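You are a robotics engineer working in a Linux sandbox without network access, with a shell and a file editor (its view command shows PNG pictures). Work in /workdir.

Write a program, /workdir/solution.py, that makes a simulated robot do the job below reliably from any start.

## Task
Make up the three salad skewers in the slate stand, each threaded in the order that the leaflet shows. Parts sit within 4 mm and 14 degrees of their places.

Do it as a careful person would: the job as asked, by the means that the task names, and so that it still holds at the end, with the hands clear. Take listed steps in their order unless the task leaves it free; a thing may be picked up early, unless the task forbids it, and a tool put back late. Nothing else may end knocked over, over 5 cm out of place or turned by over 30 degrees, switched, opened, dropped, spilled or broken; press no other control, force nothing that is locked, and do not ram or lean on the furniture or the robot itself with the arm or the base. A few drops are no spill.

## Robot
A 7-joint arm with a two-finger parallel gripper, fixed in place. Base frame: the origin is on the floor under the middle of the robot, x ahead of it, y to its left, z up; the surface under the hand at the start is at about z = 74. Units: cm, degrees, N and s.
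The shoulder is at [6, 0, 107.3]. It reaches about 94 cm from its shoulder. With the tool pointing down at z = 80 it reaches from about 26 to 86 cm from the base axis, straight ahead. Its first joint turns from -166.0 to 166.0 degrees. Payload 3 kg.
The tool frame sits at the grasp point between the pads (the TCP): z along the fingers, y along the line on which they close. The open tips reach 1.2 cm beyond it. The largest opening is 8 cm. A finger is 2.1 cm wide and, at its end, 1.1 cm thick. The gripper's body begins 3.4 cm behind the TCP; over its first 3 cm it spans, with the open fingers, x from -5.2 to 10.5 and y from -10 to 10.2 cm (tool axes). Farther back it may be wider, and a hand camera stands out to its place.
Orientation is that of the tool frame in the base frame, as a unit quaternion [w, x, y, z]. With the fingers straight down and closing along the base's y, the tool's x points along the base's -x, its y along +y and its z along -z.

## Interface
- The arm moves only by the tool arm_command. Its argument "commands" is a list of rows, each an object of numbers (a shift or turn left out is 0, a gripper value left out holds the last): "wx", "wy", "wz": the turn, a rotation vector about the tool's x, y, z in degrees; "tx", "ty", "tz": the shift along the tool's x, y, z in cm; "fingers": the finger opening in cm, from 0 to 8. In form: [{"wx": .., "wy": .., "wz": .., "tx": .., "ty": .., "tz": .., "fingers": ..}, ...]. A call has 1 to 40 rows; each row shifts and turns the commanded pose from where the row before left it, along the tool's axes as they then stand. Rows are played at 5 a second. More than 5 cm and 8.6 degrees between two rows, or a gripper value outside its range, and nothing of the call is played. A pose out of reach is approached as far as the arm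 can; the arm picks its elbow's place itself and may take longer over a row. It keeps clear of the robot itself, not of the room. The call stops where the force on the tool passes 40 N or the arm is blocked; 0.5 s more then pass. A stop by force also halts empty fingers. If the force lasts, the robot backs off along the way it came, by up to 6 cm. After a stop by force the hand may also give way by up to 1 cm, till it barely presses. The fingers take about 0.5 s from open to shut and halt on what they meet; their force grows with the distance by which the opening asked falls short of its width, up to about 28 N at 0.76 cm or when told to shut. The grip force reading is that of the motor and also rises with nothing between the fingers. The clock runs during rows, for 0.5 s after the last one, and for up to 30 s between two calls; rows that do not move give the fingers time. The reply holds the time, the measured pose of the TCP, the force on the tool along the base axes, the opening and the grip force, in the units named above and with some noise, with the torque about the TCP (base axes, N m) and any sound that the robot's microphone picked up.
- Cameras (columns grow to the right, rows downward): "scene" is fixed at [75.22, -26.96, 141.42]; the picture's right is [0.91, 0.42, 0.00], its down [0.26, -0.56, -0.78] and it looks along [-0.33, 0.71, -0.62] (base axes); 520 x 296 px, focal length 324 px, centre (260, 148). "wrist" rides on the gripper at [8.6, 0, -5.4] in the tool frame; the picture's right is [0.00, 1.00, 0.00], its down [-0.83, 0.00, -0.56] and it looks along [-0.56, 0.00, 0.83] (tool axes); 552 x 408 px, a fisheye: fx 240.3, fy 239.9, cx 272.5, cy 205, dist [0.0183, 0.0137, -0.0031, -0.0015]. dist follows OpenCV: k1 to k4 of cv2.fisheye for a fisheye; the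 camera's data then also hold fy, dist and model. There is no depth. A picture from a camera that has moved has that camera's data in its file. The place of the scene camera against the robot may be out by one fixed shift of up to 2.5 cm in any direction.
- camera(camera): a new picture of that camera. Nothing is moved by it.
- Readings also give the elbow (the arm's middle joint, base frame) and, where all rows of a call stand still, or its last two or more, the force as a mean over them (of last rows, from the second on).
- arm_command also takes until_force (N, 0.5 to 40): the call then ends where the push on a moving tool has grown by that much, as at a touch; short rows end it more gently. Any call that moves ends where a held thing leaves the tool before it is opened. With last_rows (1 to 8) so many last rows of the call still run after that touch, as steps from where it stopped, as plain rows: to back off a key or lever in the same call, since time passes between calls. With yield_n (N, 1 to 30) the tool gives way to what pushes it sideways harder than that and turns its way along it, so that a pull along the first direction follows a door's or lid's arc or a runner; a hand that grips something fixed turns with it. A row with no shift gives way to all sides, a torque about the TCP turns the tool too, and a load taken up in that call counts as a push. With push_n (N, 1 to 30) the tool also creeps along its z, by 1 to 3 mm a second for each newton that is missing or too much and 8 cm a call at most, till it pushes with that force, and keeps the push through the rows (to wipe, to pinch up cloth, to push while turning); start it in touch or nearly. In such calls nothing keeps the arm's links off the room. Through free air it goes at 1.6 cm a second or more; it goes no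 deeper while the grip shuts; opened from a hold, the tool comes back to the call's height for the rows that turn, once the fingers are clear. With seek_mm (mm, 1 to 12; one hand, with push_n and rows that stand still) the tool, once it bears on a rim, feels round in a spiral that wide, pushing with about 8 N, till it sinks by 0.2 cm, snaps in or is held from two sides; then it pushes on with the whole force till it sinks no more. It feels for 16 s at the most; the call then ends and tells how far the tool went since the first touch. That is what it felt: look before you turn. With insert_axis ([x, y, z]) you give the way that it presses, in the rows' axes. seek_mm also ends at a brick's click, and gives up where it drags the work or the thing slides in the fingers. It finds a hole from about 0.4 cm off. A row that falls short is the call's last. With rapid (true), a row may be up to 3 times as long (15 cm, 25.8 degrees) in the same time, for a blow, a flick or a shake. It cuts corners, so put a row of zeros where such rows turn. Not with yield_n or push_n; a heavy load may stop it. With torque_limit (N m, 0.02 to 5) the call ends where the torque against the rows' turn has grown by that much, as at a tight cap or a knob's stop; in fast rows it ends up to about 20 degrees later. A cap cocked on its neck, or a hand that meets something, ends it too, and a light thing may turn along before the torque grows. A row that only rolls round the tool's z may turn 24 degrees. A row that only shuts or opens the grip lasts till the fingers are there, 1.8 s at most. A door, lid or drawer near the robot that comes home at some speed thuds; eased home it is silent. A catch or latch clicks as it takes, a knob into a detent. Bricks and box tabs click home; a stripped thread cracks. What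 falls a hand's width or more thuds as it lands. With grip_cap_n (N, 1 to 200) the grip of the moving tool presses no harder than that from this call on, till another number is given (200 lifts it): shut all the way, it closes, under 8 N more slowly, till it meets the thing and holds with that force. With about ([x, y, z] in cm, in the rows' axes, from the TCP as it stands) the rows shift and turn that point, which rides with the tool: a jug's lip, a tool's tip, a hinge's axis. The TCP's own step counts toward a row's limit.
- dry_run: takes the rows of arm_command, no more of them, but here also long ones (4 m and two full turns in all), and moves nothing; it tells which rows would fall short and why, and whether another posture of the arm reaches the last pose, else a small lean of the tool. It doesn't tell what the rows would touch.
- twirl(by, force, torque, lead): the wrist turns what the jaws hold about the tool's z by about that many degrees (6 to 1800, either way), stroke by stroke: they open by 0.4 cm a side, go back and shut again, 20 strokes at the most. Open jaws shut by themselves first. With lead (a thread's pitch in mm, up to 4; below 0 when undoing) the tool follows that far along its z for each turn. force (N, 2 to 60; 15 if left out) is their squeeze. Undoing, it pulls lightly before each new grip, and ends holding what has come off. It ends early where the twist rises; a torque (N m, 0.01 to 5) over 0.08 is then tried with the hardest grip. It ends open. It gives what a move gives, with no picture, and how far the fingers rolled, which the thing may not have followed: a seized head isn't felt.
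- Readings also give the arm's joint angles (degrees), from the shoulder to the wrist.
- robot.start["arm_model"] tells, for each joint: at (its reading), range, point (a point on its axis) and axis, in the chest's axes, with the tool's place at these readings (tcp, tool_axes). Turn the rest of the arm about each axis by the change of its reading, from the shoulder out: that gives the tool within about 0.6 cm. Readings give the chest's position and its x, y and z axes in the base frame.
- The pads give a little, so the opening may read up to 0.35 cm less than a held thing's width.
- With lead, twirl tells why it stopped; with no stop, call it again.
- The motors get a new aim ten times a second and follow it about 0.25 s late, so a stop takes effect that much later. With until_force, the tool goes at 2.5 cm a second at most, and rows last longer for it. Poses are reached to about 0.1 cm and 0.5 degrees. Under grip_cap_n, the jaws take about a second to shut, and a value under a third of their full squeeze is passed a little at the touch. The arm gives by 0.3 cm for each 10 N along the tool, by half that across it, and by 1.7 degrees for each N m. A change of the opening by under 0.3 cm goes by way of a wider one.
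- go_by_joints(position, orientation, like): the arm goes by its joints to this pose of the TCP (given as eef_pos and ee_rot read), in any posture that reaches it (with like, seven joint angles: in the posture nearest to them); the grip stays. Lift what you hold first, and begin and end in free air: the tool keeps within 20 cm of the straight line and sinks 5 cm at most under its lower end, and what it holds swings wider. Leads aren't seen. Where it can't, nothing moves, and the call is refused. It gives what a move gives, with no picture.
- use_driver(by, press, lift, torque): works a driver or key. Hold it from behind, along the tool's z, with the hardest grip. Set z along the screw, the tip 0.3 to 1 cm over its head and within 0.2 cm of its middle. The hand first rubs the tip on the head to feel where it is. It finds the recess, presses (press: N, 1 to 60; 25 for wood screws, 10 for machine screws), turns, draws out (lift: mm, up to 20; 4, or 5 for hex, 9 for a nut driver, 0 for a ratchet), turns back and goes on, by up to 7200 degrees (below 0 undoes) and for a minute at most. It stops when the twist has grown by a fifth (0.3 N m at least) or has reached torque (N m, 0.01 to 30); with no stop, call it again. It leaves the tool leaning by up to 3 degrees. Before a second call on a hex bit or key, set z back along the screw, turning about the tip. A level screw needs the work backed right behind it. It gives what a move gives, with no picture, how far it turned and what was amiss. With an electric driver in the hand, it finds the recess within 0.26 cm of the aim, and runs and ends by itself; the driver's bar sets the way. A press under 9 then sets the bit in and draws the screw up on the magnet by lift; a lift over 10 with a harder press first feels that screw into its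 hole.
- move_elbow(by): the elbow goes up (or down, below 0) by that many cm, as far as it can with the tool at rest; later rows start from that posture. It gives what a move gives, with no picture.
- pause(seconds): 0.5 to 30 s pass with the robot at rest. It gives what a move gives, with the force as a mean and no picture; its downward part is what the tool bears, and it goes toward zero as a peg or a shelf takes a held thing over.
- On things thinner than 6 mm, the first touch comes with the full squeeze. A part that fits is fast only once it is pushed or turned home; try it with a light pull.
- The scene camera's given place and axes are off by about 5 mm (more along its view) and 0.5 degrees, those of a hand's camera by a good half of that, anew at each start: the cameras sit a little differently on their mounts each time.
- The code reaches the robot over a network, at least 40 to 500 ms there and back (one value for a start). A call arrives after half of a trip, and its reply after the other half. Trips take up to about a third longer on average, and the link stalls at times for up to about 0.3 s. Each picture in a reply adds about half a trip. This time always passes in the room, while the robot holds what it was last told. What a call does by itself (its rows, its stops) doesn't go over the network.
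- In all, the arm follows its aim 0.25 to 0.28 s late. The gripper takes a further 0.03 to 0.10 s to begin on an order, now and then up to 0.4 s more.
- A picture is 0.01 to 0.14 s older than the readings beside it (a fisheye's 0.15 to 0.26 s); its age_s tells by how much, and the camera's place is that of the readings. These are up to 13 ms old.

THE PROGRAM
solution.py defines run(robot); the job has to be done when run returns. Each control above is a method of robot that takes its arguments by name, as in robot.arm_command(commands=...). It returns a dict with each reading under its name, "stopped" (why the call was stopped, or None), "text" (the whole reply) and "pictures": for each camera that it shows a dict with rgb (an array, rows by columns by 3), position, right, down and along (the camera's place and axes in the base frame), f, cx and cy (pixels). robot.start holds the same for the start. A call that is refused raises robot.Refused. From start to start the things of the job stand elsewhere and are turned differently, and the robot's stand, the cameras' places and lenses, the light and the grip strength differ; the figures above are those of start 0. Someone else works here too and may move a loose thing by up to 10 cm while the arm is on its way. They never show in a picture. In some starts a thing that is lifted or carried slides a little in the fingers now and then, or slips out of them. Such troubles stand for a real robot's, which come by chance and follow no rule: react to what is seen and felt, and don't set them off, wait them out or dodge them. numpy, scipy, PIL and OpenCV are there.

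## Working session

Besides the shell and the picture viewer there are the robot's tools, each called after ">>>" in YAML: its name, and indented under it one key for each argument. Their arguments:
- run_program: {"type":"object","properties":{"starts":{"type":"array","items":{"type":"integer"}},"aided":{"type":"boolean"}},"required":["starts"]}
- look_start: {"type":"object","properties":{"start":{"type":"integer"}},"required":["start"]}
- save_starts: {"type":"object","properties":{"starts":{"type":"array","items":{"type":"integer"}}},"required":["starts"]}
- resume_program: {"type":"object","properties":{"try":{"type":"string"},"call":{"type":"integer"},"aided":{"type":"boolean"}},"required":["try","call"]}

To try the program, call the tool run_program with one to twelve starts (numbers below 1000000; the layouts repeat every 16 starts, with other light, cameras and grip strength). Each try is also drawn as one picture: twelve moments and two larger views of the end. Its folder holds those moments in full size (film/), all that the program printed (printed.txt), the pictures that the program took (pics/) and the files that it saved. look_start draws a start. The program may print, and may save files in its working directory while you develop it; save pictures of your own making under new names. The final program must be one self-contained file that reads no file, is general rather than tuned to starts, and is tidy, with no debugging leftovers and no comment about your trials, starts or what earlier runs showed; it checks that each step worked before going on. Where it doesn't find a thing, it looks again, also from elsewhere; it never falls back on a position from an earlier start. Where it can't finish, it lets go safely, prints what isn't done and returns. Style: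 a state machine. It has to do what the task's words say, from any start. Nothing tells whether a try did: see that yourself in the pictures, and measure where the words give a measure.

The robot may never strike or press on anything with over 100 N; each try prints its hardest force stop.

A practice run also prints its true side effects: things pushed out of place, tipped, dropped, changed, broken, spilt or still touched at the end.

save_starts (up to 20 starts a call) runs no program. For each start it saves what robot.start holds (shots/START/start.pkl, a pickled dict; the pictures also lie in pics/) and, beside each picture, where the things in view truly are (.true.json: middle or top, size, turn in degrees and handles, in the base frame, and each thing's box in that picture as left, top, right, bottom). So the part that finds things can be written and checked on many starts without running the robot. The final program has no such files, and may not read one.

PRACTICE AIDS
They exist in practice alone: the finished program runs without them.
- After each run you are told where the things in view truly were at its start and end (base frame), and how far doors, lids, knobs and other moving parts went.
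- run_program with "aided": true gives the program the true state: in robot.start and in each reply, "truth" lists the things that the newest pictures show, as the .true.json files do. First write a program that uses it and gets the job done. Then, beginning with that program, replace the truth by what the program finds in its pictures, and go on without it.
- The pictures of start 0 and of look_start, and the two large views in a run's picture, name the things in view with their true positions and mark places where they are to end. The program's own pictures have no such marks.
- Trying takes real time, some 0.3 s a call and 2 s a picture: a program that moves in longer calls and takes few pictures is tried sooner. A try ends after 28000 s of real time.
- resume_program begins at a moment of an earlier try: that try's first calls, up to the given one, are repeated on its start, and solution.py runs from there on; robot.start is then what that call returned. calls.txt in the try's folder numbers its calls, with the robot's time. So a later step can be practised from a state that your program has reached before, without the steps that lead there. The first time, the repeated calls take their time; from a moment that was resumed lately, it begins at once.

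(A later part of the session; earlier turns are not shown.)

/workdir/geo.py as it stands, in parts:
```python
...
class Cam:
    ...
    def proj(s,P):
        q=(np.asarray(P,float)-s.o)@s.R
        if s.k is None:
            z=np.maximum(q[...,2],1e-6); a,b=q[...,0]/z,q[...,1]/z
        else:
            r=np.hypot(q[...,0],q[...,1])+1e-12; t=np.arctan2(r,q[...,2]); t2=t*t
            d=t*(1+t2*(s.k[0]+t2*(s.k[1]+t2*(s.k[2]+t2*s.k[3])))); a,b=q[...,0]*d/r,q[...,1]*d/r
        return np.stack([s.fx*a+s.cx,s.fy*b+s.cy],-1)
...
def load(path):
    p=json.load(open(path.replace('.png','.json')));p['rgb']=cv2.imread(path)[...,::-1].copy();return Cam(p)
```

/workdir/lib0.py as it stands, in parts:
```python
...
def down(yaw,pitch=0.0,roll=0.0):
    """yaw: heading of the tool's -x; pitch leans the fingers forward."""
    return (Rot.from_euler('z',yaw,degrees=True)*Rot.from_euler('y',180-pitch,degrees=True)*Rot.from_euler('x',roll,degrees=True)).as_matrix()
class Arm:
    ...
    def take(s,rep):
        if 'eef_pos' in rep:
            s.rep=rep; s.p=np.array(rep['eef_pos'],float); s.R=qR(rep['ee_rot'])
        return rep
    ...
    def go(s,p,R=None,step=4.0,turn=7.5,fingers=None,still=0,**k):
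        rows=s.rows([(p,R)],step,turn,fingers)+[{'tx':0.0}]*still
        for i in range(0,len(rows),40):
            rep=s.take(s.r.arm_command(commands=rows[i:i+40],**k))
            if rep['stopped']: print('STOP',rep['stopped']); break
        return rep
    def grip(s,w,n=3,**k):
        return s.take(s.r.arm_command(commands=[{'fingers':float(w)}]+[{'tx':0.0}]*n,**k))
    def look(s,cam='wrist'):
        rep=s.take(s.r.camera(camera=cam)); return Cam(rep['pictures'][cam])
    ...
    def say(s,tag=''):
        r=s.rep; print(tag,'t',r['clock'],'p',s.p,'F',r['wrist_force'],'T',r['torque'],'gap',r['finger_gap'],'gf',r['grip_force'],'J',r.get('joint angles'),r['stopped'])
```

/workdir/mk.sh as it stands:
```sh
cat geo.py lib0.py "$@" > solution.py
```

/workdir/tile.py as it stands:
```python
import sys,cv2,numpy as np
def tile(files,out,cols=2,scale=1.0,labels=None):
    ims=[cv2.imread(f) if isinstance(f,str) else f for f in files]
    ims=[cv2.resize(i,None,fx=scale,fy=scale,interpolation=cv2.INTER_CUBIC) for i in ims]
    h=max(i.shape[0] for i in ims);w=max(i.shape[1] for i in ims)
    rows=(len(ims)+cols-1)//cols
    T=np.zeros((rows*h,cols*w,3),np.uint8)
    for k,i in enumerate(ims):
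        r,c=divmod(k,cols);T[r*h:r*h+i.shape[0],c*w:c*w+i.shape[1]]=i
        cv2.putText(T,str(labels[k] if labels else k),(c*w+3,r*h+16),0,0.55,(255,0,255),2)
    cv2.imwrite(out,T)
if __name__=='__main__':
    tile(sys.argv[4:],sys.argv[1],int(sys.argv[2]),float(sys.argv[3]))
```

View /workdir/v/a.png

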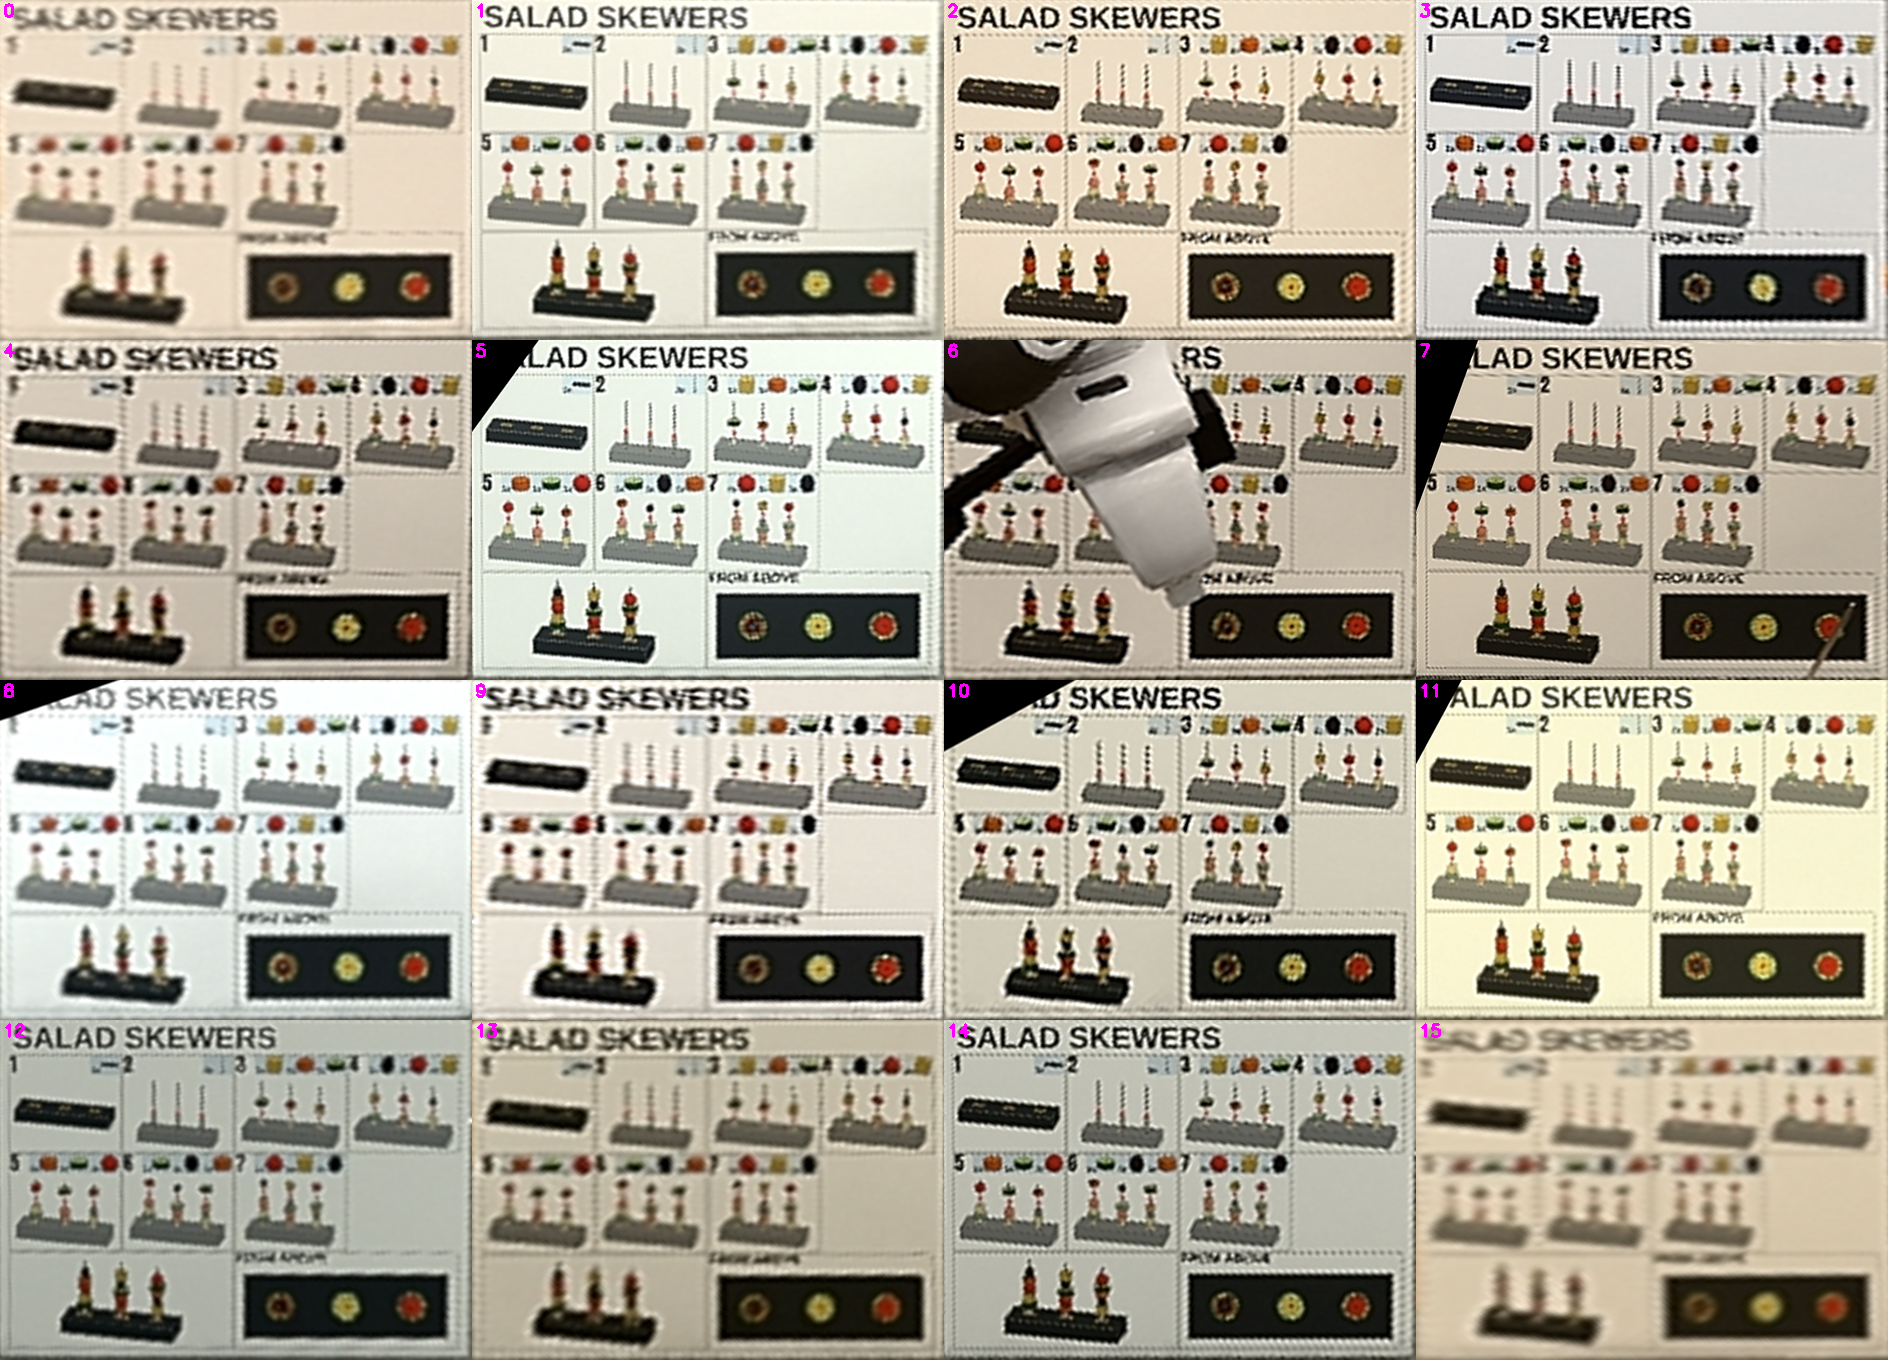

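```bash
cd /workdir; set -- $(ls runs/004_start0/pics/*wrist.png); echo $#; python3 tile.py v/b.png 3 1.2 ${11} ${12} ${13} ${14} ${15} ${16} ${17} ${18} ${10}; grep -v "^\[" runs/004_start0/printed.txt | cut -c1-200
cat > cal0.py <<'E'
from geo import *
import glob
from scipy.optimize import least_squares
np.set_printoptions(precision=3,suppress=True,linewidth=160)
fs=sorted(glob.glob('runs/004_start0/pics/*wrist.png'))[1:10]
cs=[load(f) for f in fs]
def ortho(c,ctr,yaw,z,W,H,s):
    u=np.array([np.cos(yaw),np.sin(yaw),0]);v=np.array([-u[1],u[0],0])
    U,V=np.meshgrid((np.arange(W*s)-(W*s-1)/2)/s,(np.arange(H*s)-(H*s-1)/2)/s)
    P=np.array([ctr[0],ctr[1],z])+U[...,None]*u+V[...,None]*v
    uv=c.proj(P).astype(np.float32);return cv2.remap(c.rgb,uv[...,0],uv[...,1],cv2.INTER_CUBIC),P
out=[ortho(c,[30.6,53.5],np.radians(-45),78,28,10,20)[0][...,::-1] for c in cs]
from tile import tile
tile(out,'v/a.png',3,1)
E
python3 cal0.py
```

```text
18
 t 2.6 p [27.64 50.59 91.03] F [-0.8, -0.6, -0.2] T [0.02, 0.03, -0.01] gap 7.99 gf 0.1 J [55.6, 13.9, 11.3, 126.8, -4.3, 39.8, 25.1] None
 t 5.4 p [28.21 53.68 88.88] F [-1.1, 0.1, 0.4] T [0.0, 0.01, 0.0] gap 7.99 gf 0.1 J [62.2, 20.2, 5.4, 120.7, -2.9, 39.1, 69.3] None
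 t 8.0 p [28.37 55.15 89.15] F [-0.3, 0.5, 0.9] T [0.0, -0.02, -0.01] gap 7.99 gf 0.1 J [67.7, 21.8, 0.3, 117.4, -0.2, 40.8, 102.9] None
 t 11.9 p [32.15 55.02 89.24] F [0.6, 0.7, -0.2] T [0.01, 0.02, 0.0] gap 7.99 gf 0.1 J [51.5, 37.2, 13.3, 90.2, 0.1, 77.1, 18.8] None
 t 14.9 p [27.28 50.19 86.17] F [-0.1, -0.2, 0.4] T [-0.01, -0.02, 0.02] gap 7.99 gf 0.0 J [71.2, 17.0, -7.3, 137.7, -36.9, 8.3, 55.7] None
 t 17.9 p [30.73 50.71 89.26] F [0.1, -0.2, 0.9] T [0.05, -0.03, -0.03] gap 7.99 gf 0.0 J [41.1, 18.9, 22.9, 124.1, -11.0, 38.8, -18.7] None
 t 20.4 p [32.12 51.28 89.02] F [-0.1, 0.3, 0.4] T [0.03, 0.01, 0.02] gap 7.99 gf 0.1 J [35.5, 21.7, 27.8, 121.5, -15.6, 40.1, -51.3] None
 t 24.2 p [30.6  53.71 84.99] F [0.2, 0.2, 1.0] T [-0.02, 0.01, -0.02] gap 7.99 gf 0.0 J [52.6, 26.6, 12.9, 118.3, -10.1, 36.0, 27.2] None
 t 26.3 p [32.61 55.52 83.48] F [0.5, 0.9, 0.6] T [-0.03, 0.0, 0.04] gap 7.99 gf 0.1 J [50.2, 40.6, 14.9, 94.2, -3.9, 65.3, 20.4] None
 t 32.0 p [14.01 65.4  97.57] F [0.1, -0.9, -0.1] T [0.01, 0.02, 0.02] gap 7.99 gf 0.1 J [54.9, 28.3, 32.6, 98.6, -17.4, 58.5, -65.2] None
 t 33.9 p [13.81 65.2  91.51] F [-0.8, -1.1, -0.1] T [-0.01, -0.01, 0.0] gap 7.99 gf 0.0 J [56.2, 32.7, 30.6, 101.4, -21.1, 51.5, -62.7] None
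 t 41.3 p [12.71 61.06 91.56] F [-0.5, 0.2, -0.1] T [0.02, -0.02, 0.02] gap 7.99 gf 0.0 J [64.9, 23.4, 19.9, 112.6, -10.9, 45.7, 22.0] None
 t 43.1 p [12.13 61.07 88.65] F [0.6, 0.2, 0.2] T [0.05, -0.05, -0.01] gap 7.99 gf 0.0 J [66.0, 26.5, 19.2, 112.8, -12.7, 42.9, 23.8] None
 t 45.5 p [12.14 61.07 88.66] F [0.5, -0.1, -0.4] T [-0.03, -0.07, -0.03] gap 0.2 gf 28.2 J [66.1, 26.5, 19.1, 112.8, -12.8, 43.0, 23.9] None
 t 48.5 p [12.43 61.27 95.02] F [0.3, -0.7, 0.8] T [0.01, -0.02, 0.01] gap 0.21 gf 27.7 J [64.2, 20.7, 21.2, 111.0, -9.3, 50.2, 21.2] None
 t 51.9 p [23.01 56.85 95.81] F [0.8, -0.3, -0.6] T [0.02, 0.01, -0.01] gap 0.21 gf 28.1 J [48.9, 16.7, 25.5, 116.0, -9.4, 49.2, -55.0] None
 t 56.2 p [23.03 57.05 96.1 ] F [0.7, 0.4, -0.3] T [0.04, -0.01, 0.0] gap 0.21 gf 28.0 J [58.4, 15.7, 15.6, 115.6, -5.6, 49.2, 31.7] None
```

View /workdir/v/b.png

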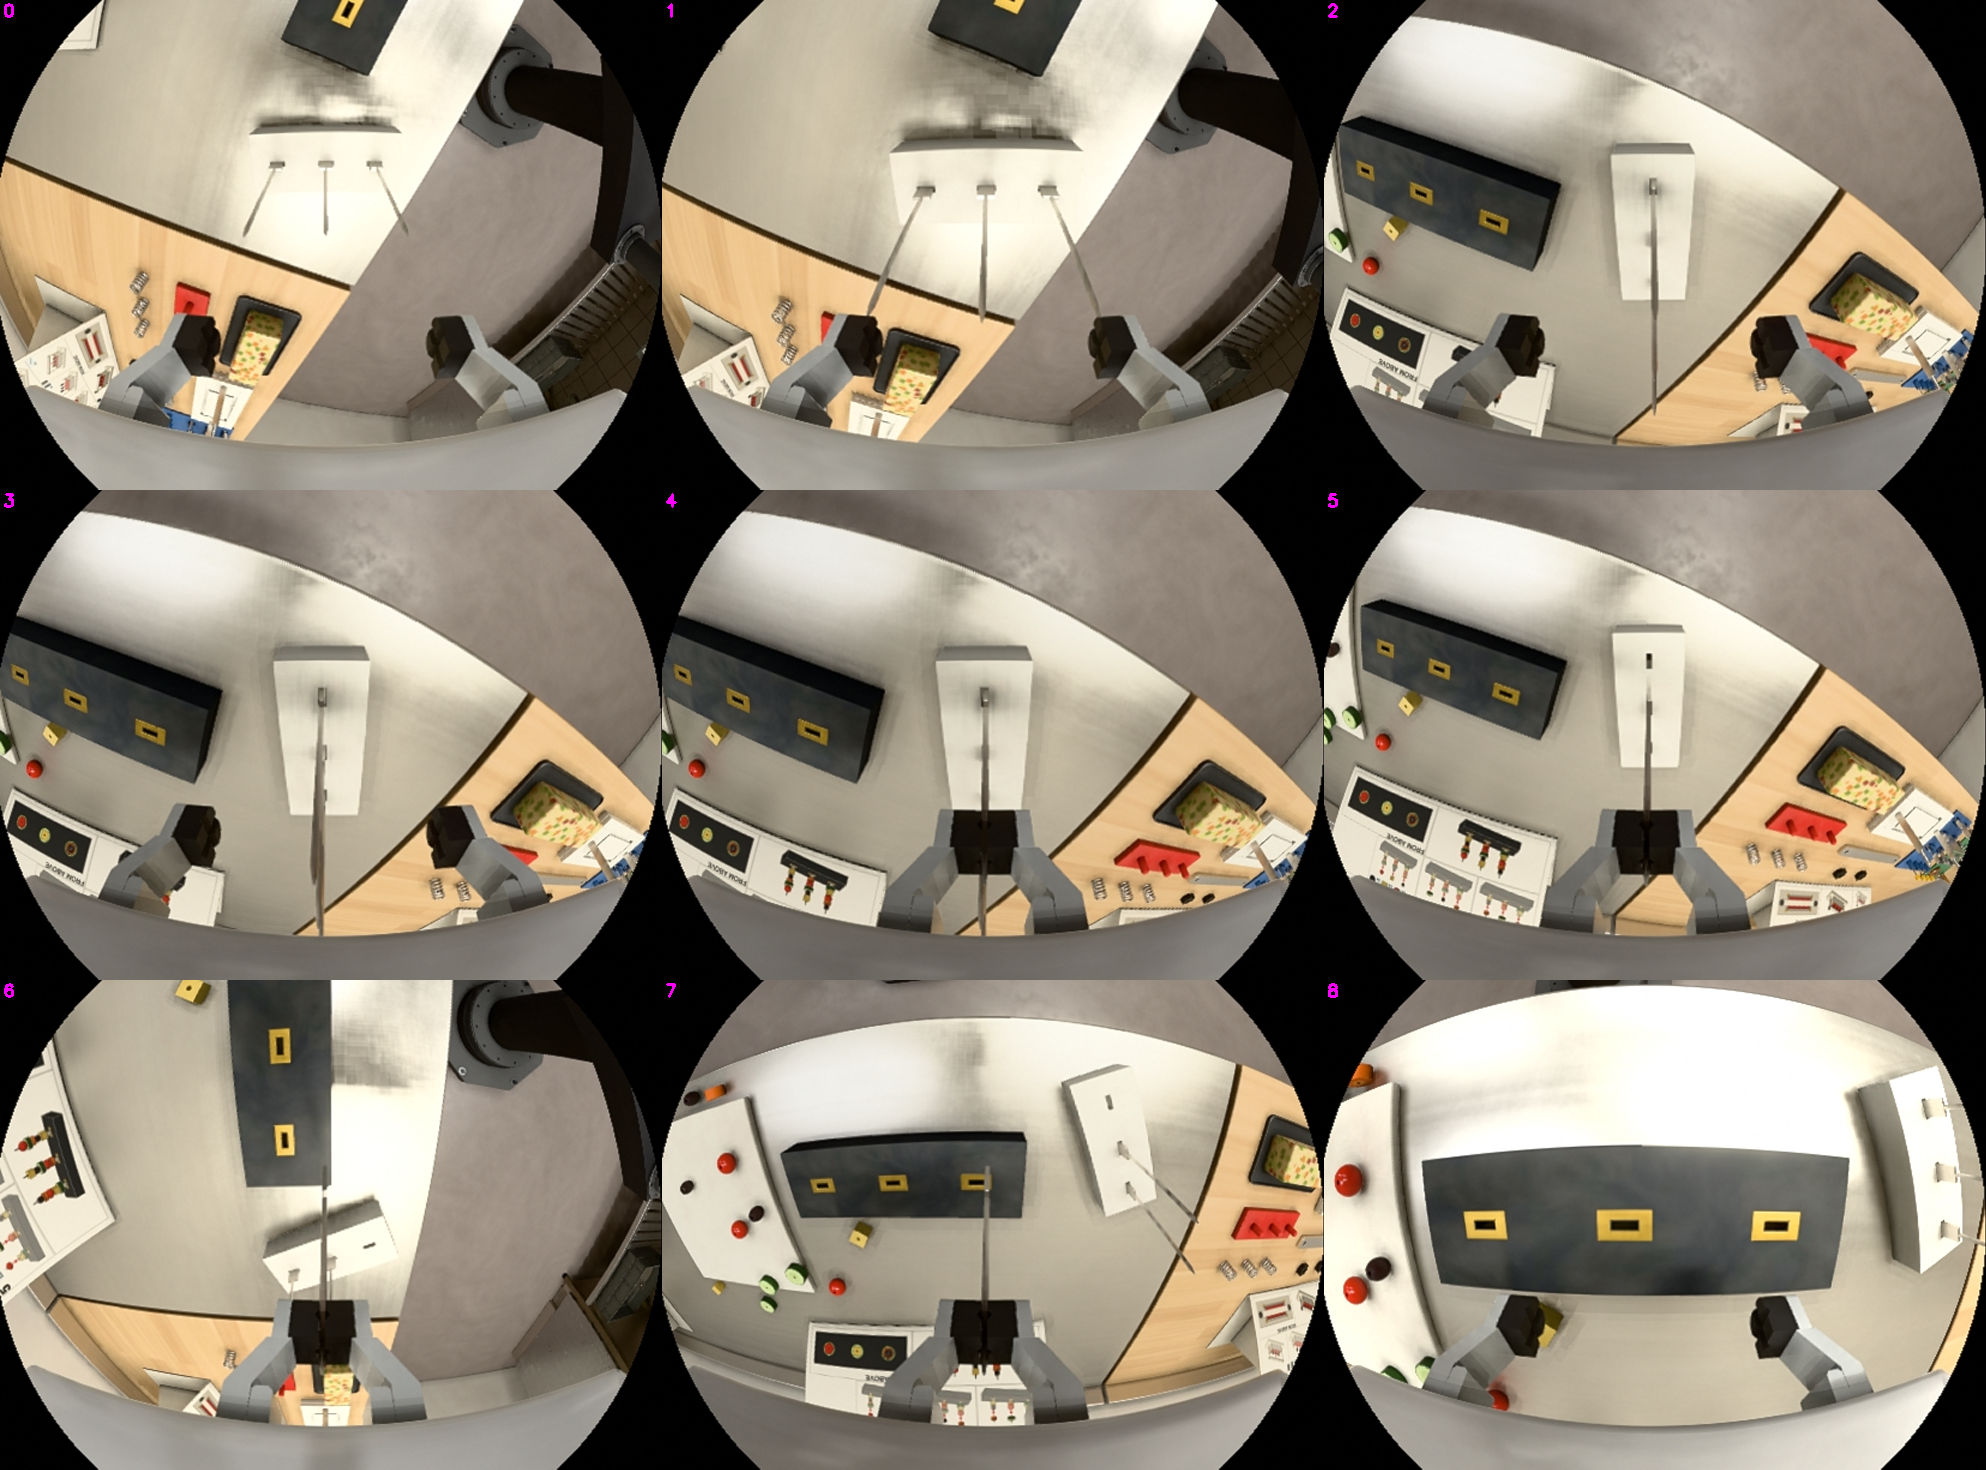

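View /workdir/v/a.png

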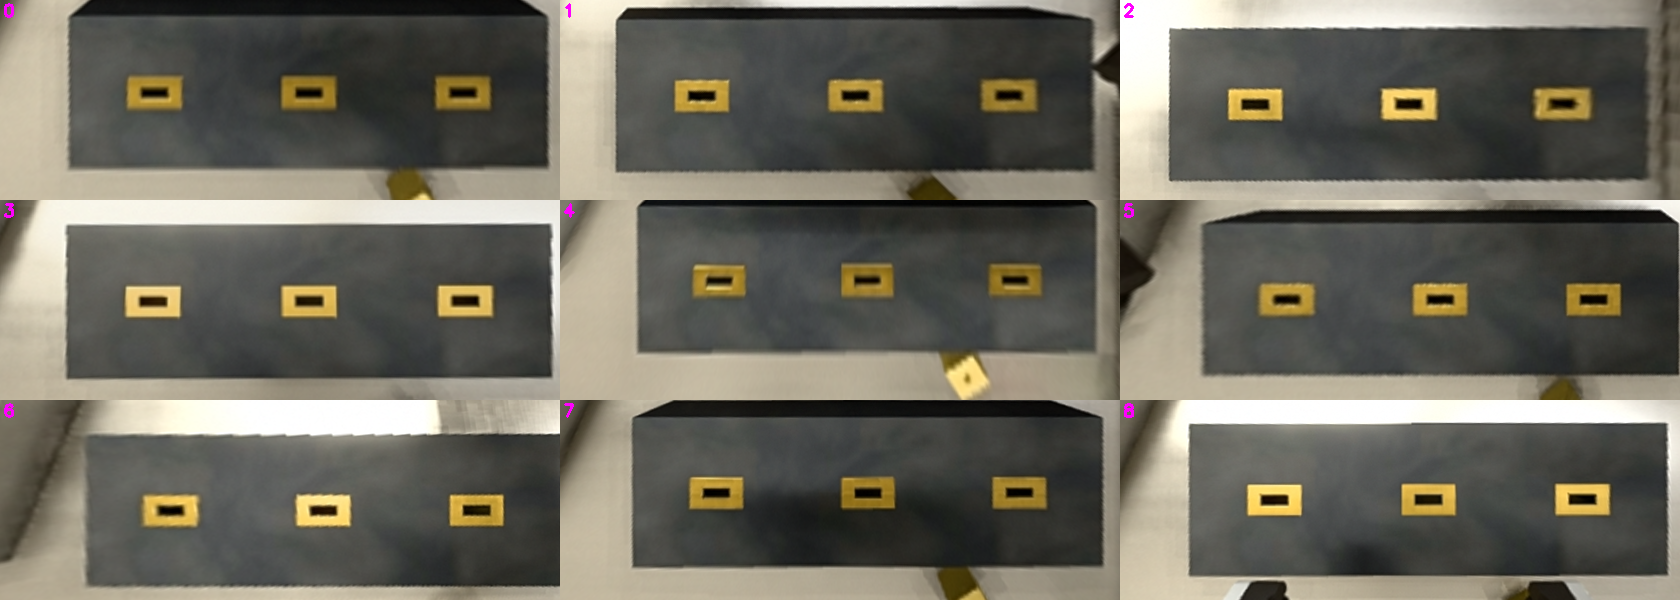

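```bash
cd /workdir; cat > cal0.py <<'E'
from geo import *
import glob,copy
from scipy.optimize import least_squares
from scipy import ndimage as ndi
np.set_printoptions(precision=3,suppress=True,linewidth=160)
for s in range(0,16,3):
    d=pickle.load(open(f'shots/{s}/start.pkl','rb'));c=Cam(d['pictures']['wrist']);q=d['ee_rot'];R=Rot.from_quat([*q[1:],q[0]]).as_matrix()
    print(s,R.T@(c.o-d['eef_pos']),(R.T@c.R).T.ravel(),c.fx,c.fy,c.cx,c.cy,c.k)
fs=sorted(glob.glob('runs/004_start0/pics/*wrist.png'))[1:10]
cs=[load(f) for f in fs]
def ortho(c,ctr,yaw,z,W,H,s):
    u=np.array([np.cos(yaw),np.sin(yaw),0]);v=np.array([-u[1],u[0],0])
    U,V=np.meshgrid((np.arange(W*s)-(W*s-1)/2)/s,(np.arange(H*s)-(H*s-1)/2)/s)
    P=np.array([ctr[0],ctr[1],z])+U[...,None]*u+V[...,None]*v
    uv=c.proj(P).astype(np.float32);return cv2.remap(c.rgb.astype(np.float32),uv[...,0],uv[...,1],cv2.INTER_CUBIC),P
def fix(c,x):
    d=copy.copy(c);d.o=c.o+c.R@x[:3];d.R=c.R@Rot.from_rotvec(np.radians(x[3:6])).as_matrix();return d
x=np.zeros(6);S=np.array([30.6,53.5,78,-45,7.8])
def pts(S):
    u=np.array([np.cos(np.radians(S[3])),np.sin(np.radians(S[3])),0]);return S[:3]+np.outer([-1,0,1],u)*S[4]
for it in range(3):
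    obs=[]
    for c in cs:
        d=fix(c,x);o=[]
        for p in pts(S):
            I,P=ortho(d,p,np.radians(S[3]),S[2],7 if it==0 else 4,4 if it==0 else 3,40)
            y=I[...,0]-I[...,2]; m=ndi.binary_fill_holes(y>50);L,n=ndi.label(m);k=np.argmax(np.bincount(L.ravel())[1:])+1
            g=I[...,0]; hi=np.median(g[(L==k)&(y>50)]);lo=np.median(g[ndi.binary_dilation(L==k,iterations=14)&~ndi.binary_dilation(L==k,iterations=8)])
            m=ndi.binary_fill_holes((g>(hi+lo)/2)&ndi.binary_dilation(L==k,iterations=6))
            ctr=P[m].mean(0);o.append(d.proj(ctr))
            if it==2:
                h=m&(g<(hi+10)/2); ys,xs=np.nonzero(m);yh,xh=np.nonzero(h);print(np.sqrt(12)*np.array([xs.std(),ys.std(),xh.std(),yh.std()])/40,end=' ')
        if it==2:print()
        obs.append(o)
    obs=np.array(obs)
    def res(z): return np.concatenate([(fix(c,z[:6]).proj(pts(z[6:]))-o).ravel() for c,o in zip(cs,obs)])
    r=least_squares(res,np.r_[x,S]);x,S=r.x[:6],r.x[6:]
    print(x,S,r.fun.std(),np.sqrt(np.diag(np.linalg.inv(r.jac.T@r.jac)))*r.fun.std())
print(r.fun.reshape(9,6))
E
python3 cal0.py
```

```text
0 [ 8.56 -0.08 -5.37] [-0.     1.     0.001 -0.826  0.001 -0.564 -0.564 -0.001  0.826] 240.3 239.9 272.5 205.0 [ 0.018  0.014 -0.003 -0.002]
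3 [ 8.68 -0.1  -5.38] [ 0.     1.     0.001 -0.826  0.001 -0.563 -0.563 -0.     0.826] 240.3 239.9 272.5 205.0 [ 0.018  0.014 -0.003 -0.002]
6 [ 8.68  0.04 -5.4 ] [-0.001  1.     0.001 -0.827 -0.    -0.562 -0.562 -0.001  0.827] 240.3 239.9 272.5 205.0 [ 0.018  0.014 -0.003 -0.002]
9 [ 8.68 -0.1  -5.38] [ 0.     1.     0.    -0.828  0.001 -0.561 -0.561 -0.     0.828] 240.3 239.9 272.5 205.0 [ 0.018  0.014 -0.003 -0.002]
12 [ 8.63  0.05 -5.4 ] [-0.     1.    -0.001 -0.829 -0.001 -0.56  -0.56   0.001  0.829] 240.3 239.9 272.5 205.0 [ 0.018  0.014 -0.003 -0.002]
15 [ 8.53  0.1  -5.38] [ 0.001  1.    -0.001 -0.826  0.001 -0.563 -0.563  0.001  0.826] 240.3 239.9 272.5 205.0 [ 0.018  0.014 -0.003 -0.002]
[ 0.15   0.382  0.312  0.095  0.037 -0.143] [ 31.902  52.944  77.307 -44.88    7.974] 0.13783726195504162 [0.016 0.014 0.043 0.04  0.047 0.09  0.004 0.004 0.012 0.098 0.019]
[ 0.143  0.368  0.329  0.044  0.05  -0.131] [ 31.906  52.944  77.303 -44.883   7.966] 0.15538957390235777 [0.018 0.016 0.049 0.045 0.053 0.102 0.005 0.005 0.013 0.111 0.021]
[2.792 1.661 1.34  0.444] [2.805 1.684 1.315 0.459] [2.804 1.66  1.333 0.447] 
[2.782 1.619 1.385 0.467] [2.782 1.61  1.364 0.475] [2.81  1.607 1.32  0.464] 
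[2.798 1.59  1.405 0.524] [2.8   1.581 1.339 0.513] [2.866 1.586 1.297 0.483] 
[2.783 1.547 1.384 0.468] [2.785 1.57  1.376 0.492] [2.769 1.546 1.36  0.531] 
[2.782 1.653 1.34  0.361] [2.778 1.78  1.341 0.38 ] [2.786 1.705 1.32  0.383] 
[2.78  1.614 1.315 0.439] [2.775 1.615 1.357 0.455] [2.791 1.625 1.391 0.473] 
[2.814 1.582 1.306 0.485] [2.79  1.593 1.365 0.479] [2.795 1.591 1.405 0.518] 
[2.79  1.658 1.378 0.472] [2.805 1.651 1.374 0.494] [2.809 1.635 1.388 0.457] 
[2.789 1.573 1.395 0.508] [2.777 1.602 1.396 0.501] [2.789 1.575 1.391 0.522] 
[ 0.14   0.366  0.329  0.039  0.056 -0.133] [ 31.906  52.944  77.303 -44.882   7.966] 0.15313328450381353 [0.018 0.016 0.048 0.044 0.053 0.1   0.005 0.005 0.013 0.109 0.021]
[[-0.019  0.083 -0.042 -0.095  0.075 -0.146]
 [ 0.008  0.11   0.237 -0.036  0.173 -0.028]
 [-0.076 -0.006  0.002 -0.132  0.097 -0.075]
 [-0.012 -0.258  0.066 -0.133  0.108  0.004]
 [-0.258 -0.055 -0.073 -0.185 -0.065 -0.211]
 [-0.256  0.304 -0.266  0.212 -0.139  0.085]
 [ 0.266  0.421  0.22   0.062  0.178 -0.192]
 [-0.106  0.121  0.063  0.108 -0.175 -0.066]
 [-0.006 -0.176  0.064  0.101 -0.042  0.178]]
```

```bash
cd /workdir; cat >> lib0.py <<'E'
    def exact(s,p,R,n=4,tol=0.03,v=False,**k):
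        p=np.asarray(p,float)
        s.go(p,R,still=1,**k)
        for i in range(n):
            e=s.p-p; w=np.degrees(Rot.from_matrix(R.T@s.R).as_rotvec())
            if v: print('  err',e,w)
            if np.linalg.norm(e)<tol and np.linalg.norm(w)<0.2: break
            s.go(p,R,still=1)
    def truth(s,name,near):
        T=[t for t in s.rep['truth'] if name in t['name']]
        t=min(T,key=lambda t:np.linalg.norm(np.array(t['centre'])-near)); return {k:t[k] for k in ('name','centre','yaw','tilt')}
E
cat > e3.py <<'E'
def run(robot):
    a=Arm(robot)
    S=np.array([31.906,52.944,77.3]);sy=-44.88;u=np.array([np.cos(np.radians(sy)),np.sin(np.radians(sy)),0])
    K=np.array([[12.4,61.1,90],[14,65.3,90],[15.6,69.5,90]])
    for i in range(3):
        a.go([*a.p[:2],100]); a.go(K[i]+[0,0,6],down(69),fingers=2.0)
        a.exact(K[i]+[0,0,-1.5],down(69),v=True,n=6)
        a.grip(0,3); a.say('gripped')
        a.go(K[i]+[0,0,8 if i else 4],down(69),step=2)
        T=S+(1-i)*8*u
        a.go([*a.p[:2],104],down(69))
        a.go([*T[:2],104],down(sy+180))
        a.exact([*T[:2],77.3+13.5+0.6],down(sy+180),v=True); a.look(); print(a.truth('skewer',T+[0,0,8]),T)
        a.go([*T[:2],77.3+13.5-1],down(sy+180),step=0.3,until_force=3); a.say('in1')
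        a.go([*T[:2],77.3+13.5-4],down(sy+180),step=0.3,until_force=3); a.say('in2'); print(a.rep['text'][:300])
        a.look(); print(a.truth('skewer',T+[0,0,8]))
        a.grip(2,3); a.go(a.p+[0,0,6],step=2); a.look(); print(a.truth('skewer',T+[0,0,8]))
    a.go([*a.p[:2],100]);a.go([*S[:2],95],down(45),fingers=8,still=2);a.look()
E
sh mk.sh e3.py
```

```text
(no output)
```

>>> run_program:
  starts: [0]
  aided: true

```text
start 0: the program ran to its end; ended at 103 s after 78 calls; force stops 0; side effects: none; picture: runs/005_start0/film.png
truly, at the start (base frame, cm): steel skewer middle [12.4, 61.1, 82.5], turned 69.0 degrees; steel skewer middle [14.0, 65.3, 82.5], turned 69.0 degrees; steel skewer middle [15.6, 69.5, 82.5], turned 69.0 degrees; cucumber chunk middle [55.6, 50.1, 75.9], turned -80.0 degrees; cheese cube middle [79.0, 36.8, 75.0], turned 164.0 degrees; cherry tomato middle [54.7, 39.3, 76.3], turned -171.0 degrees; carrot chunk middle [50.8, 14.7, 74.6], turned -68.0 degrees; black olive middle [49.4, 41.1, 76.2], turned -125.0 degrees; carrot chunk middle [63.3, 12.8, 74.6], turned -3.0 degrees; cherry tomato middle [45.6, 34.4, 76.3], turned -79.0 degrees; cucumber chunk middle [72.0, 48.1, 74.7], turned 110.0 degrees; black olive middle [42.9, 24.3, 75.0], turned 156.0 degrees; cheese cube middle [41.9, 54.2, 75.0], turned 12.0 degrees; cheese cube middle [55.9, 18.4, 76.2], turned -35.0 degrees; black olive middle [55.9, 27.8, 76.2], turned 175.0 degrees; carrot chunk middle [39.3, 28.4, 75.2], turned -42.0 degrees
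truly, at the end (base frame, cm): steel skewer middle [37.4, 47.4, 82.5], turned 135.0 degrees; steel skewer middle [31.8, 53.1, 82.5], turned 135.0 degrees; steel skewer middle [26.1, 58.7, 82.5], turned 135.0 degrees; cucumber chunk middle [55.6, 50.1, 75.9], turned -80.0 degrees; cheese cube middle [79.0, 36.8, 75.0], turned 164.0 degrees; cherry tomato middle [54.7, 39.3, 76.3], turned -171.0 degrees; carrot chunk middle [50.8, 14.7, 74.6], turned -68.0 degrees; black olive middle [49.4, 41.1, 76.2], turned -125.0 degrees; carrot chunk middle [63.3, 12.8, 74.6], turned -3.0 degrees; cherry tomato middle [45.6, 34.4, 76.3], turned -79.0 degrees; cucumber chunk middle [72.0, 48.1, 74.7], turned 110.0 degrees; black olive middle [42.9, 24.3, 75.0], turned 156.0 degrees; cheese cube middle [41.9, 54.2, 75.0], turned 12.0 degrees; cheese cube middle [55.9, 18.4, 76.2], turned -35.0 degrees; black olive middle [55.9, 27.8, 76.2], turned 175.0 degrees; carrot chunk middle [39.3, 28.4, 75.2], turned -42.0 degrees
e tool got
in2 t 62.0 p [32.02 52.86 88.63] F [-0.2, 0.5, 0.0] T [-0.04, 0.07, 0.02] gap 0.18 gf 27.5 J [50.8, 22.1, 13.2, 118.9, -7.5, 39.6, -66.1] stopped in row 6: the force on the tool changed by as much as was asked; the commanded pose now lies on the row's line, as far along as the tool got
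clock: 62.0
eef_pos: [32.02, 52.86, 88.63]
ee_rot: [-0.002, 0.924, -0.383, -0.001]
wrist_force: [-0.2, 0.5, 0.0]
torque: [-0.04, 0.07, 0.02]
finger_gap: 0.18
grip_force: 27.5
joint angles: [50.8, 22.1, 13.2, 118.9, -7.5, 39.6, -66.1]
elbow: [16.75, 16.38, 133.53]
joints allow a turn about the tool's
{'name': 'steel skewer', 'centre': [32.0, 52.9, 82.5], 'yaw': 135.0, 'tilt': 2}
{'name': 'steel skewer', 'centre': [31.8, 53.1, 82.5], 'yaw': 135.0, 'tilt': 0}
  err [-0.2  -0.05  0.05] [-0.22  0.12 -0.22]
  err [-0.04  0.02 -0.08] [-0.22  0.12 -0.06]
  err [0.   0.02 0.04] [ 0.19 -0.28 -0.06]
  err [ 0.04 -0.06  0.02] [-0.22  0.12 -0.22]
  err [0.   0.01 0.01] [ 0.19 -0.28  0.44]
  err [0.01 0.01 0.  ] [-0.22  0.12 -0.22]
gripped t 78.7 p [15.57 69.47 88.52] F [0.2, -0.4, 0.5] T [-0.02, -0.02, -0.01] gap 0.17 gf 28.4 J [74.5, 39.2, 9.3, 89.8, -7.6, 51.7, 17.4] None
  err [-0.55 -0.08 -0.25] [-0.06  0.15 -0.36]
  err [ 0.09  0.12 -0.02] [ 0.12 -0.3   0.15]
  err [0.13 0.03 0.09] [-0.06  0.15 -0.36]
  err [-0.05 -0.06  0.1 ] [-0.17  0.19  0.15]
{'name': 'steel skewer', 'centre': [26.3, 58.6, 85.3], 'yaw': 135.0, 'tilt': 0} [26.24 58.59 77.3 ]
in1 t 92.4 p [26.37 58.44 90.01] F [-0.2, 0.5, 0.9] T [0.04, 0.01, -0.03] gap 0.17 gf 27.8 J [56.5, 25.2, 15.1, 111.7, -9.1, 44.3, -58.3] None
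STOP stopped in row 6: the force on the tool changed by as much as was asked; the commanded pose now lies on the row's line, as far along as the tool got
in2 t 94.3 p [26.26 58.59 88.57] F [-0.9, -0.1, 0.4] T [-0.03, 0.06, -0.01] gap 0.17 gf 27.9 J [56.8, 26.8, 14.9, 111.5, -9.8, 43.0, -57.7] stopped in row 6: the force on the tool changed by as much as was asked; the commanded pose now lies on the row's line, as far along as the tool got
clock: 94.3
eef_pos: [26.26, 58.59, 88.57]
ee_rot: [0.001, 0.924, -0.383, 0.0]
wrist_force: [-0.9, -0.1, 0.4]
torque: [-0.03, 0.06, -0.01]
finger_gap: 0.17
grip_force: 27.9
joint angles: [56.8, 26.8, 14.9, 111.5, -9.8, 43.0, -57.7]
elbow: [15.9, 19.32, 131.72]
joints allow a turn about the tool's z 
{'name': 'steel skewer', 'centre': [26.2, 58.6, 82.5], 'yaw': 135.0, 'tilt': 1}
{'name': 'steel skewer', 'centre': [26.1, 58.7, 82.5], 'yaw': 135.0, 'tilt': 0}
```

```bash
cd /workdir; d=$(ls -d runs/*|tail -1); cut -c1-170 $d/printed.txt | grep -v "^joint\|^elbow\|^torque\|^grip_f\|^finger_g\|^ee_rot\|^chest"; tail -2 $d/calls.txt
```

```text
  err [-0.19 -0.18  0.19] [-0.35 -0.1   0.1 ]
  err [ 0.04  0.07 -0.12] [ 0.38 -0.15  0.1 ]
  err [-0.06  0.01 -0.02] [-0.04  0.25  0.1 ]
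  err [-0.06  0.    0.12] [-0.35 -0.1   0.1 ]
  err [ 0.11 -0.02 -0.02] [ 0.38 -0.15  0.1 ]
  err [-0.06 -0.1  -0.01] [ 0.03  0.16 -0.38]
gripped t 13.7 p [12.45 61.06 88.49] F [-0.6, 0.0, -0.8] T [-0.01, 0.0, 0.01] gap 0.19 gf 27.9 J [66.9, 26.3, 17.7, 113.1, -11.2, 42.0, 22.3] None
  err [ 0.18  0.   -0.12] [-0.09 -0.21 -0.36]
  err [ 0.07 -0.04  0.  ] [-0.09 -0.21  0.15]
  err [-0.04  0.01  0.02] [ 0.04  0.11 -0.11]
  err [-0.02 -0.01 -0.02] [ 0.04  0.11 -0.11]
{'name': 'steel skewer', 'centre': [37.6, 47.3, 85.4], 'yaw': 136.0, 'tilt': 0} [37.57 47.3  77.3 ]
in1 t 27.4 p [37.64 47.28 89.82] F [-1.1, -1.3, -0.5] T [-0.02, 0.04, 0.01] gap 0.19 gf 27.9 J [44.8, 17.9, 11.5, 123.0, -5.5, 39.7, -75.2] None
STOP stopped in row 7: the force on the tool changed by as much as was asked; the commanded pose now lies on the row's line, as far along as the tool got
in2 t 29.5 p [37.45 47.27 88.52] F [0.8, 0.0, 0.7] T [0.04, -0.05, -0.04] gap 0.19 gf 28.7 J [45.0, 19.1, 11.3, 123.6, -6.2, 37.6, -74.3] stopped in row 7: the force on t
clock: 29.5
eef_pos: [37.45, 47.27, 88.52]
wrist_force: [0.8, 0.0, 0.7]
{'name': 'steel skewer', 'centre': [37.5, 47.3, 82.5], 'yaw': 136.0, 'tilt': 1}
{'name': 'steel skewer', 'centre': [37.4, 47.4, 82.5], 'yaw': 135.0, 'tilt': 0}
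  err [-0.12 -0.12  0.01] [-0.35 -0.1  -0.38]
  err [0.02 0.05 0.  ] [0.03 0.16 0.1 ]
  err [0.03 0.05 0.01] [-0.13  0.19  0.1 ]
  err [0.03 0.05 0.03] [-0.09 -0.48 -0.38]
  err [-0.01  0.08  0.01] [-0.13  0.19  0.19]
  err [-0.12  0.   -0.02] [ 0.29 -0.22  0.19]
gripped t 46.5 p [14.1  65.34 88.59] F [0.1, -0.1, 0.3] T [0.01, 0.01, 0.03] gap 0.18 gf 27.9 J [71.5, 32.4, 12.7, 101.8, -9.1, 47.0, 19.2] None
  err [-0.21  0.18  0.1 ] [ 0.32 -0.13 -0.36]
  err [ 0.08 -0.09 -0.05] [ 0.17 -0.19  0.15]
  err [ 0.01  0.03 -0.13] [-0.47  0.07  0.15]
  err [ 0.08 -0.11 -0.02] [ 0.13  0.32 -0.36]
{'name': 'steel skewer', 'centre': [32.0, 52.9, 85.2], 'yaw': 135.0, 'tilt': 0} [31.91 52.94 77.3 ]
in1 t 60.1 p [32.03 52.84 89.78] F [-0.6, -0.3, -0.4] T [-0.05, 0.04, 0.0] gap 0.18 gf 27.6 J [50.7, 20.8, 13.3, 118.8, -7.0, 40.9, -66.5] None
STOP stopped in row 6: the force on the tool changed by as much as was asked; the commanded pose now lies on the row's line, as far along as the tool got
in2 t 62.0 p [32.02 52.86 88.63] F [-0.2, 0.5, 0.0] T [-0.04, 0.07, 0.02] gap 0.18 gf 27.5 J [50.8, 22.1, 13.2, 118.9, -7.5, 39.6, -66.1] stopped in row 6: the force on t
clock: 62.0
eef_pos: [32.02, 52.86, 88.63]
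wrist_force: [-0.2, 0.5, 0.0]
{'name': 'steel skewer', 'centre': [32.0, 52.9, 82.5], 'yaw': 135.0, 'tilt': 2}
{'name': 'steel skewer', 'centre': [31.8, 53.1, 82.5], 'yaw': 135.0, 'tilt': 0}
  err [-0.2  -0.05  0.05] [-0.22  0.12 -0.22]
  err [-0.04  0.02 -0.08] [-0.22  0.12 -0.06]
  err [0.   0.02 0.04] [ 0.19 -0.28 -0.06]
  err [ 0.04 -0.06  0.02] [-0.22  0.12 -0.22]
  err [0.   0.01 0.01] [ 0.19 -0.28  0.44]
  err [0.01 0.01 0.  ] [-0.22  0.12 -0.22]
gripped t 78.7 p [15.57 69.47 88.52] F [0.2, -0.4, 0.5] T [-0.02, -0.02, -0.01] gap 0.17 gf 28.4 J [74.5, 39.2, 9.3, 89.8, -7.6, 51.7, 17.4] None
  err [-0.55 -0.08 -0.25] [-0.06  0.15 -0.36]
  err [ 0.09  0.12 -0.02] [ 0.12 -0.3   0.15]
  err [0.13 0.03 0.09] [-0.06  0.15 -0.36]
  err [-0.05 -0.06  0.1 ] [-0.17  0.19  0.15]
{'name': 'steel skewer', 'centre': [26.3, 58.6, 85.3], 'yaw': 135.0, 'tilt': 0} [26.24 58.59 77.3 ]
in1 t 92.4 p [26.37 58.44 90.01] F [-0.2, 0.5, 0.9] T [0.04, 0.01, -0.03] gap 0.17 gf 27.8 J [56.5, 25.2, 15.1, 111.7, -9.1, 44.3, -58.3] None
STOP stopped in row 6: the force on the tool changed by as much as was asked; the commanded pose now lies on the row's line, as far along as the tool got
in2 t 94.3 p [26.26 58.59 88.57] F [-0.9, -0.1, 0.4] T [-0.03, 0.06, -0.01] gap 0.17 gf 27.9 J [56.8, 26.8, 14.9, 111.5, -9.8, 43.0, -57.7] stopped in row 6: the force on
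clock: 94.3
eef_pos: [26.26, 58.59, 88.57]
wrist_force: [-0.9, -0.1, 0.4]
{'name': 'steel skewer', 'centre': [26.2, 58.6, 82.5], 'yaw': 135.0, 'tilt': 1}
{'name': 'steel skewer', 'centre': [26.1, 58.7, 82.5], 'yaw': 135.0, 'tilt': 0}
77 102.7 s arm_command
78 102.9 s camera
```

```bash
cd /workdir; cat > e4.py <<'E'
def run(robot):
    a=Arm(robot)
    a.go([40,45,97],down(45),still=2)
    p0,R0=a.p.copy(),a.R.copy(); c=np.zeros(3)
    def mv(d,still=0):
        nonlocal c
        c=c+d
        a.take(robot.arm_command(commands=[dict(tx=d[0],ty=d[1],tz=d[2])]+[{'tx':0}]*still))
        print(np.array(d),'cmd',c,'err',R0.T@(a.p-p0)-c,np.degrees(Rot.from_matrix(R0.T@a.R).as_rotvec()),a.rep['joint angles'])
    mv([0,0,0]);mv([0,0,0],3)
    for ax in range(3):
        for sg in (1,-1):
            for i in range(5):
                d=[0,0,0];d[ax]=0.05*sg;mv(d)
    mv([0,0,-2]);mv([0,0,0]);mv([0,0,0],3);mv([0,0,1]);mv([0,0,0]);mv([0,0,0.5]);mv([0,0,0.5]);mv([0,0.1,0.5]);mv([0,-0.1,0.5]);mv([0.1,0,0.5]);mv([-0.1,0,0.5]);mv([0,3,0]);mv([0,0,0]);mv([0,-3,0]);mv([0,0,0]);mv([3,0,0]);mv([0,0,0]);mv([-3,0,0]);mv([0,0,0])
E
sh mk.sh e4.py
```

```text
(no output)
```

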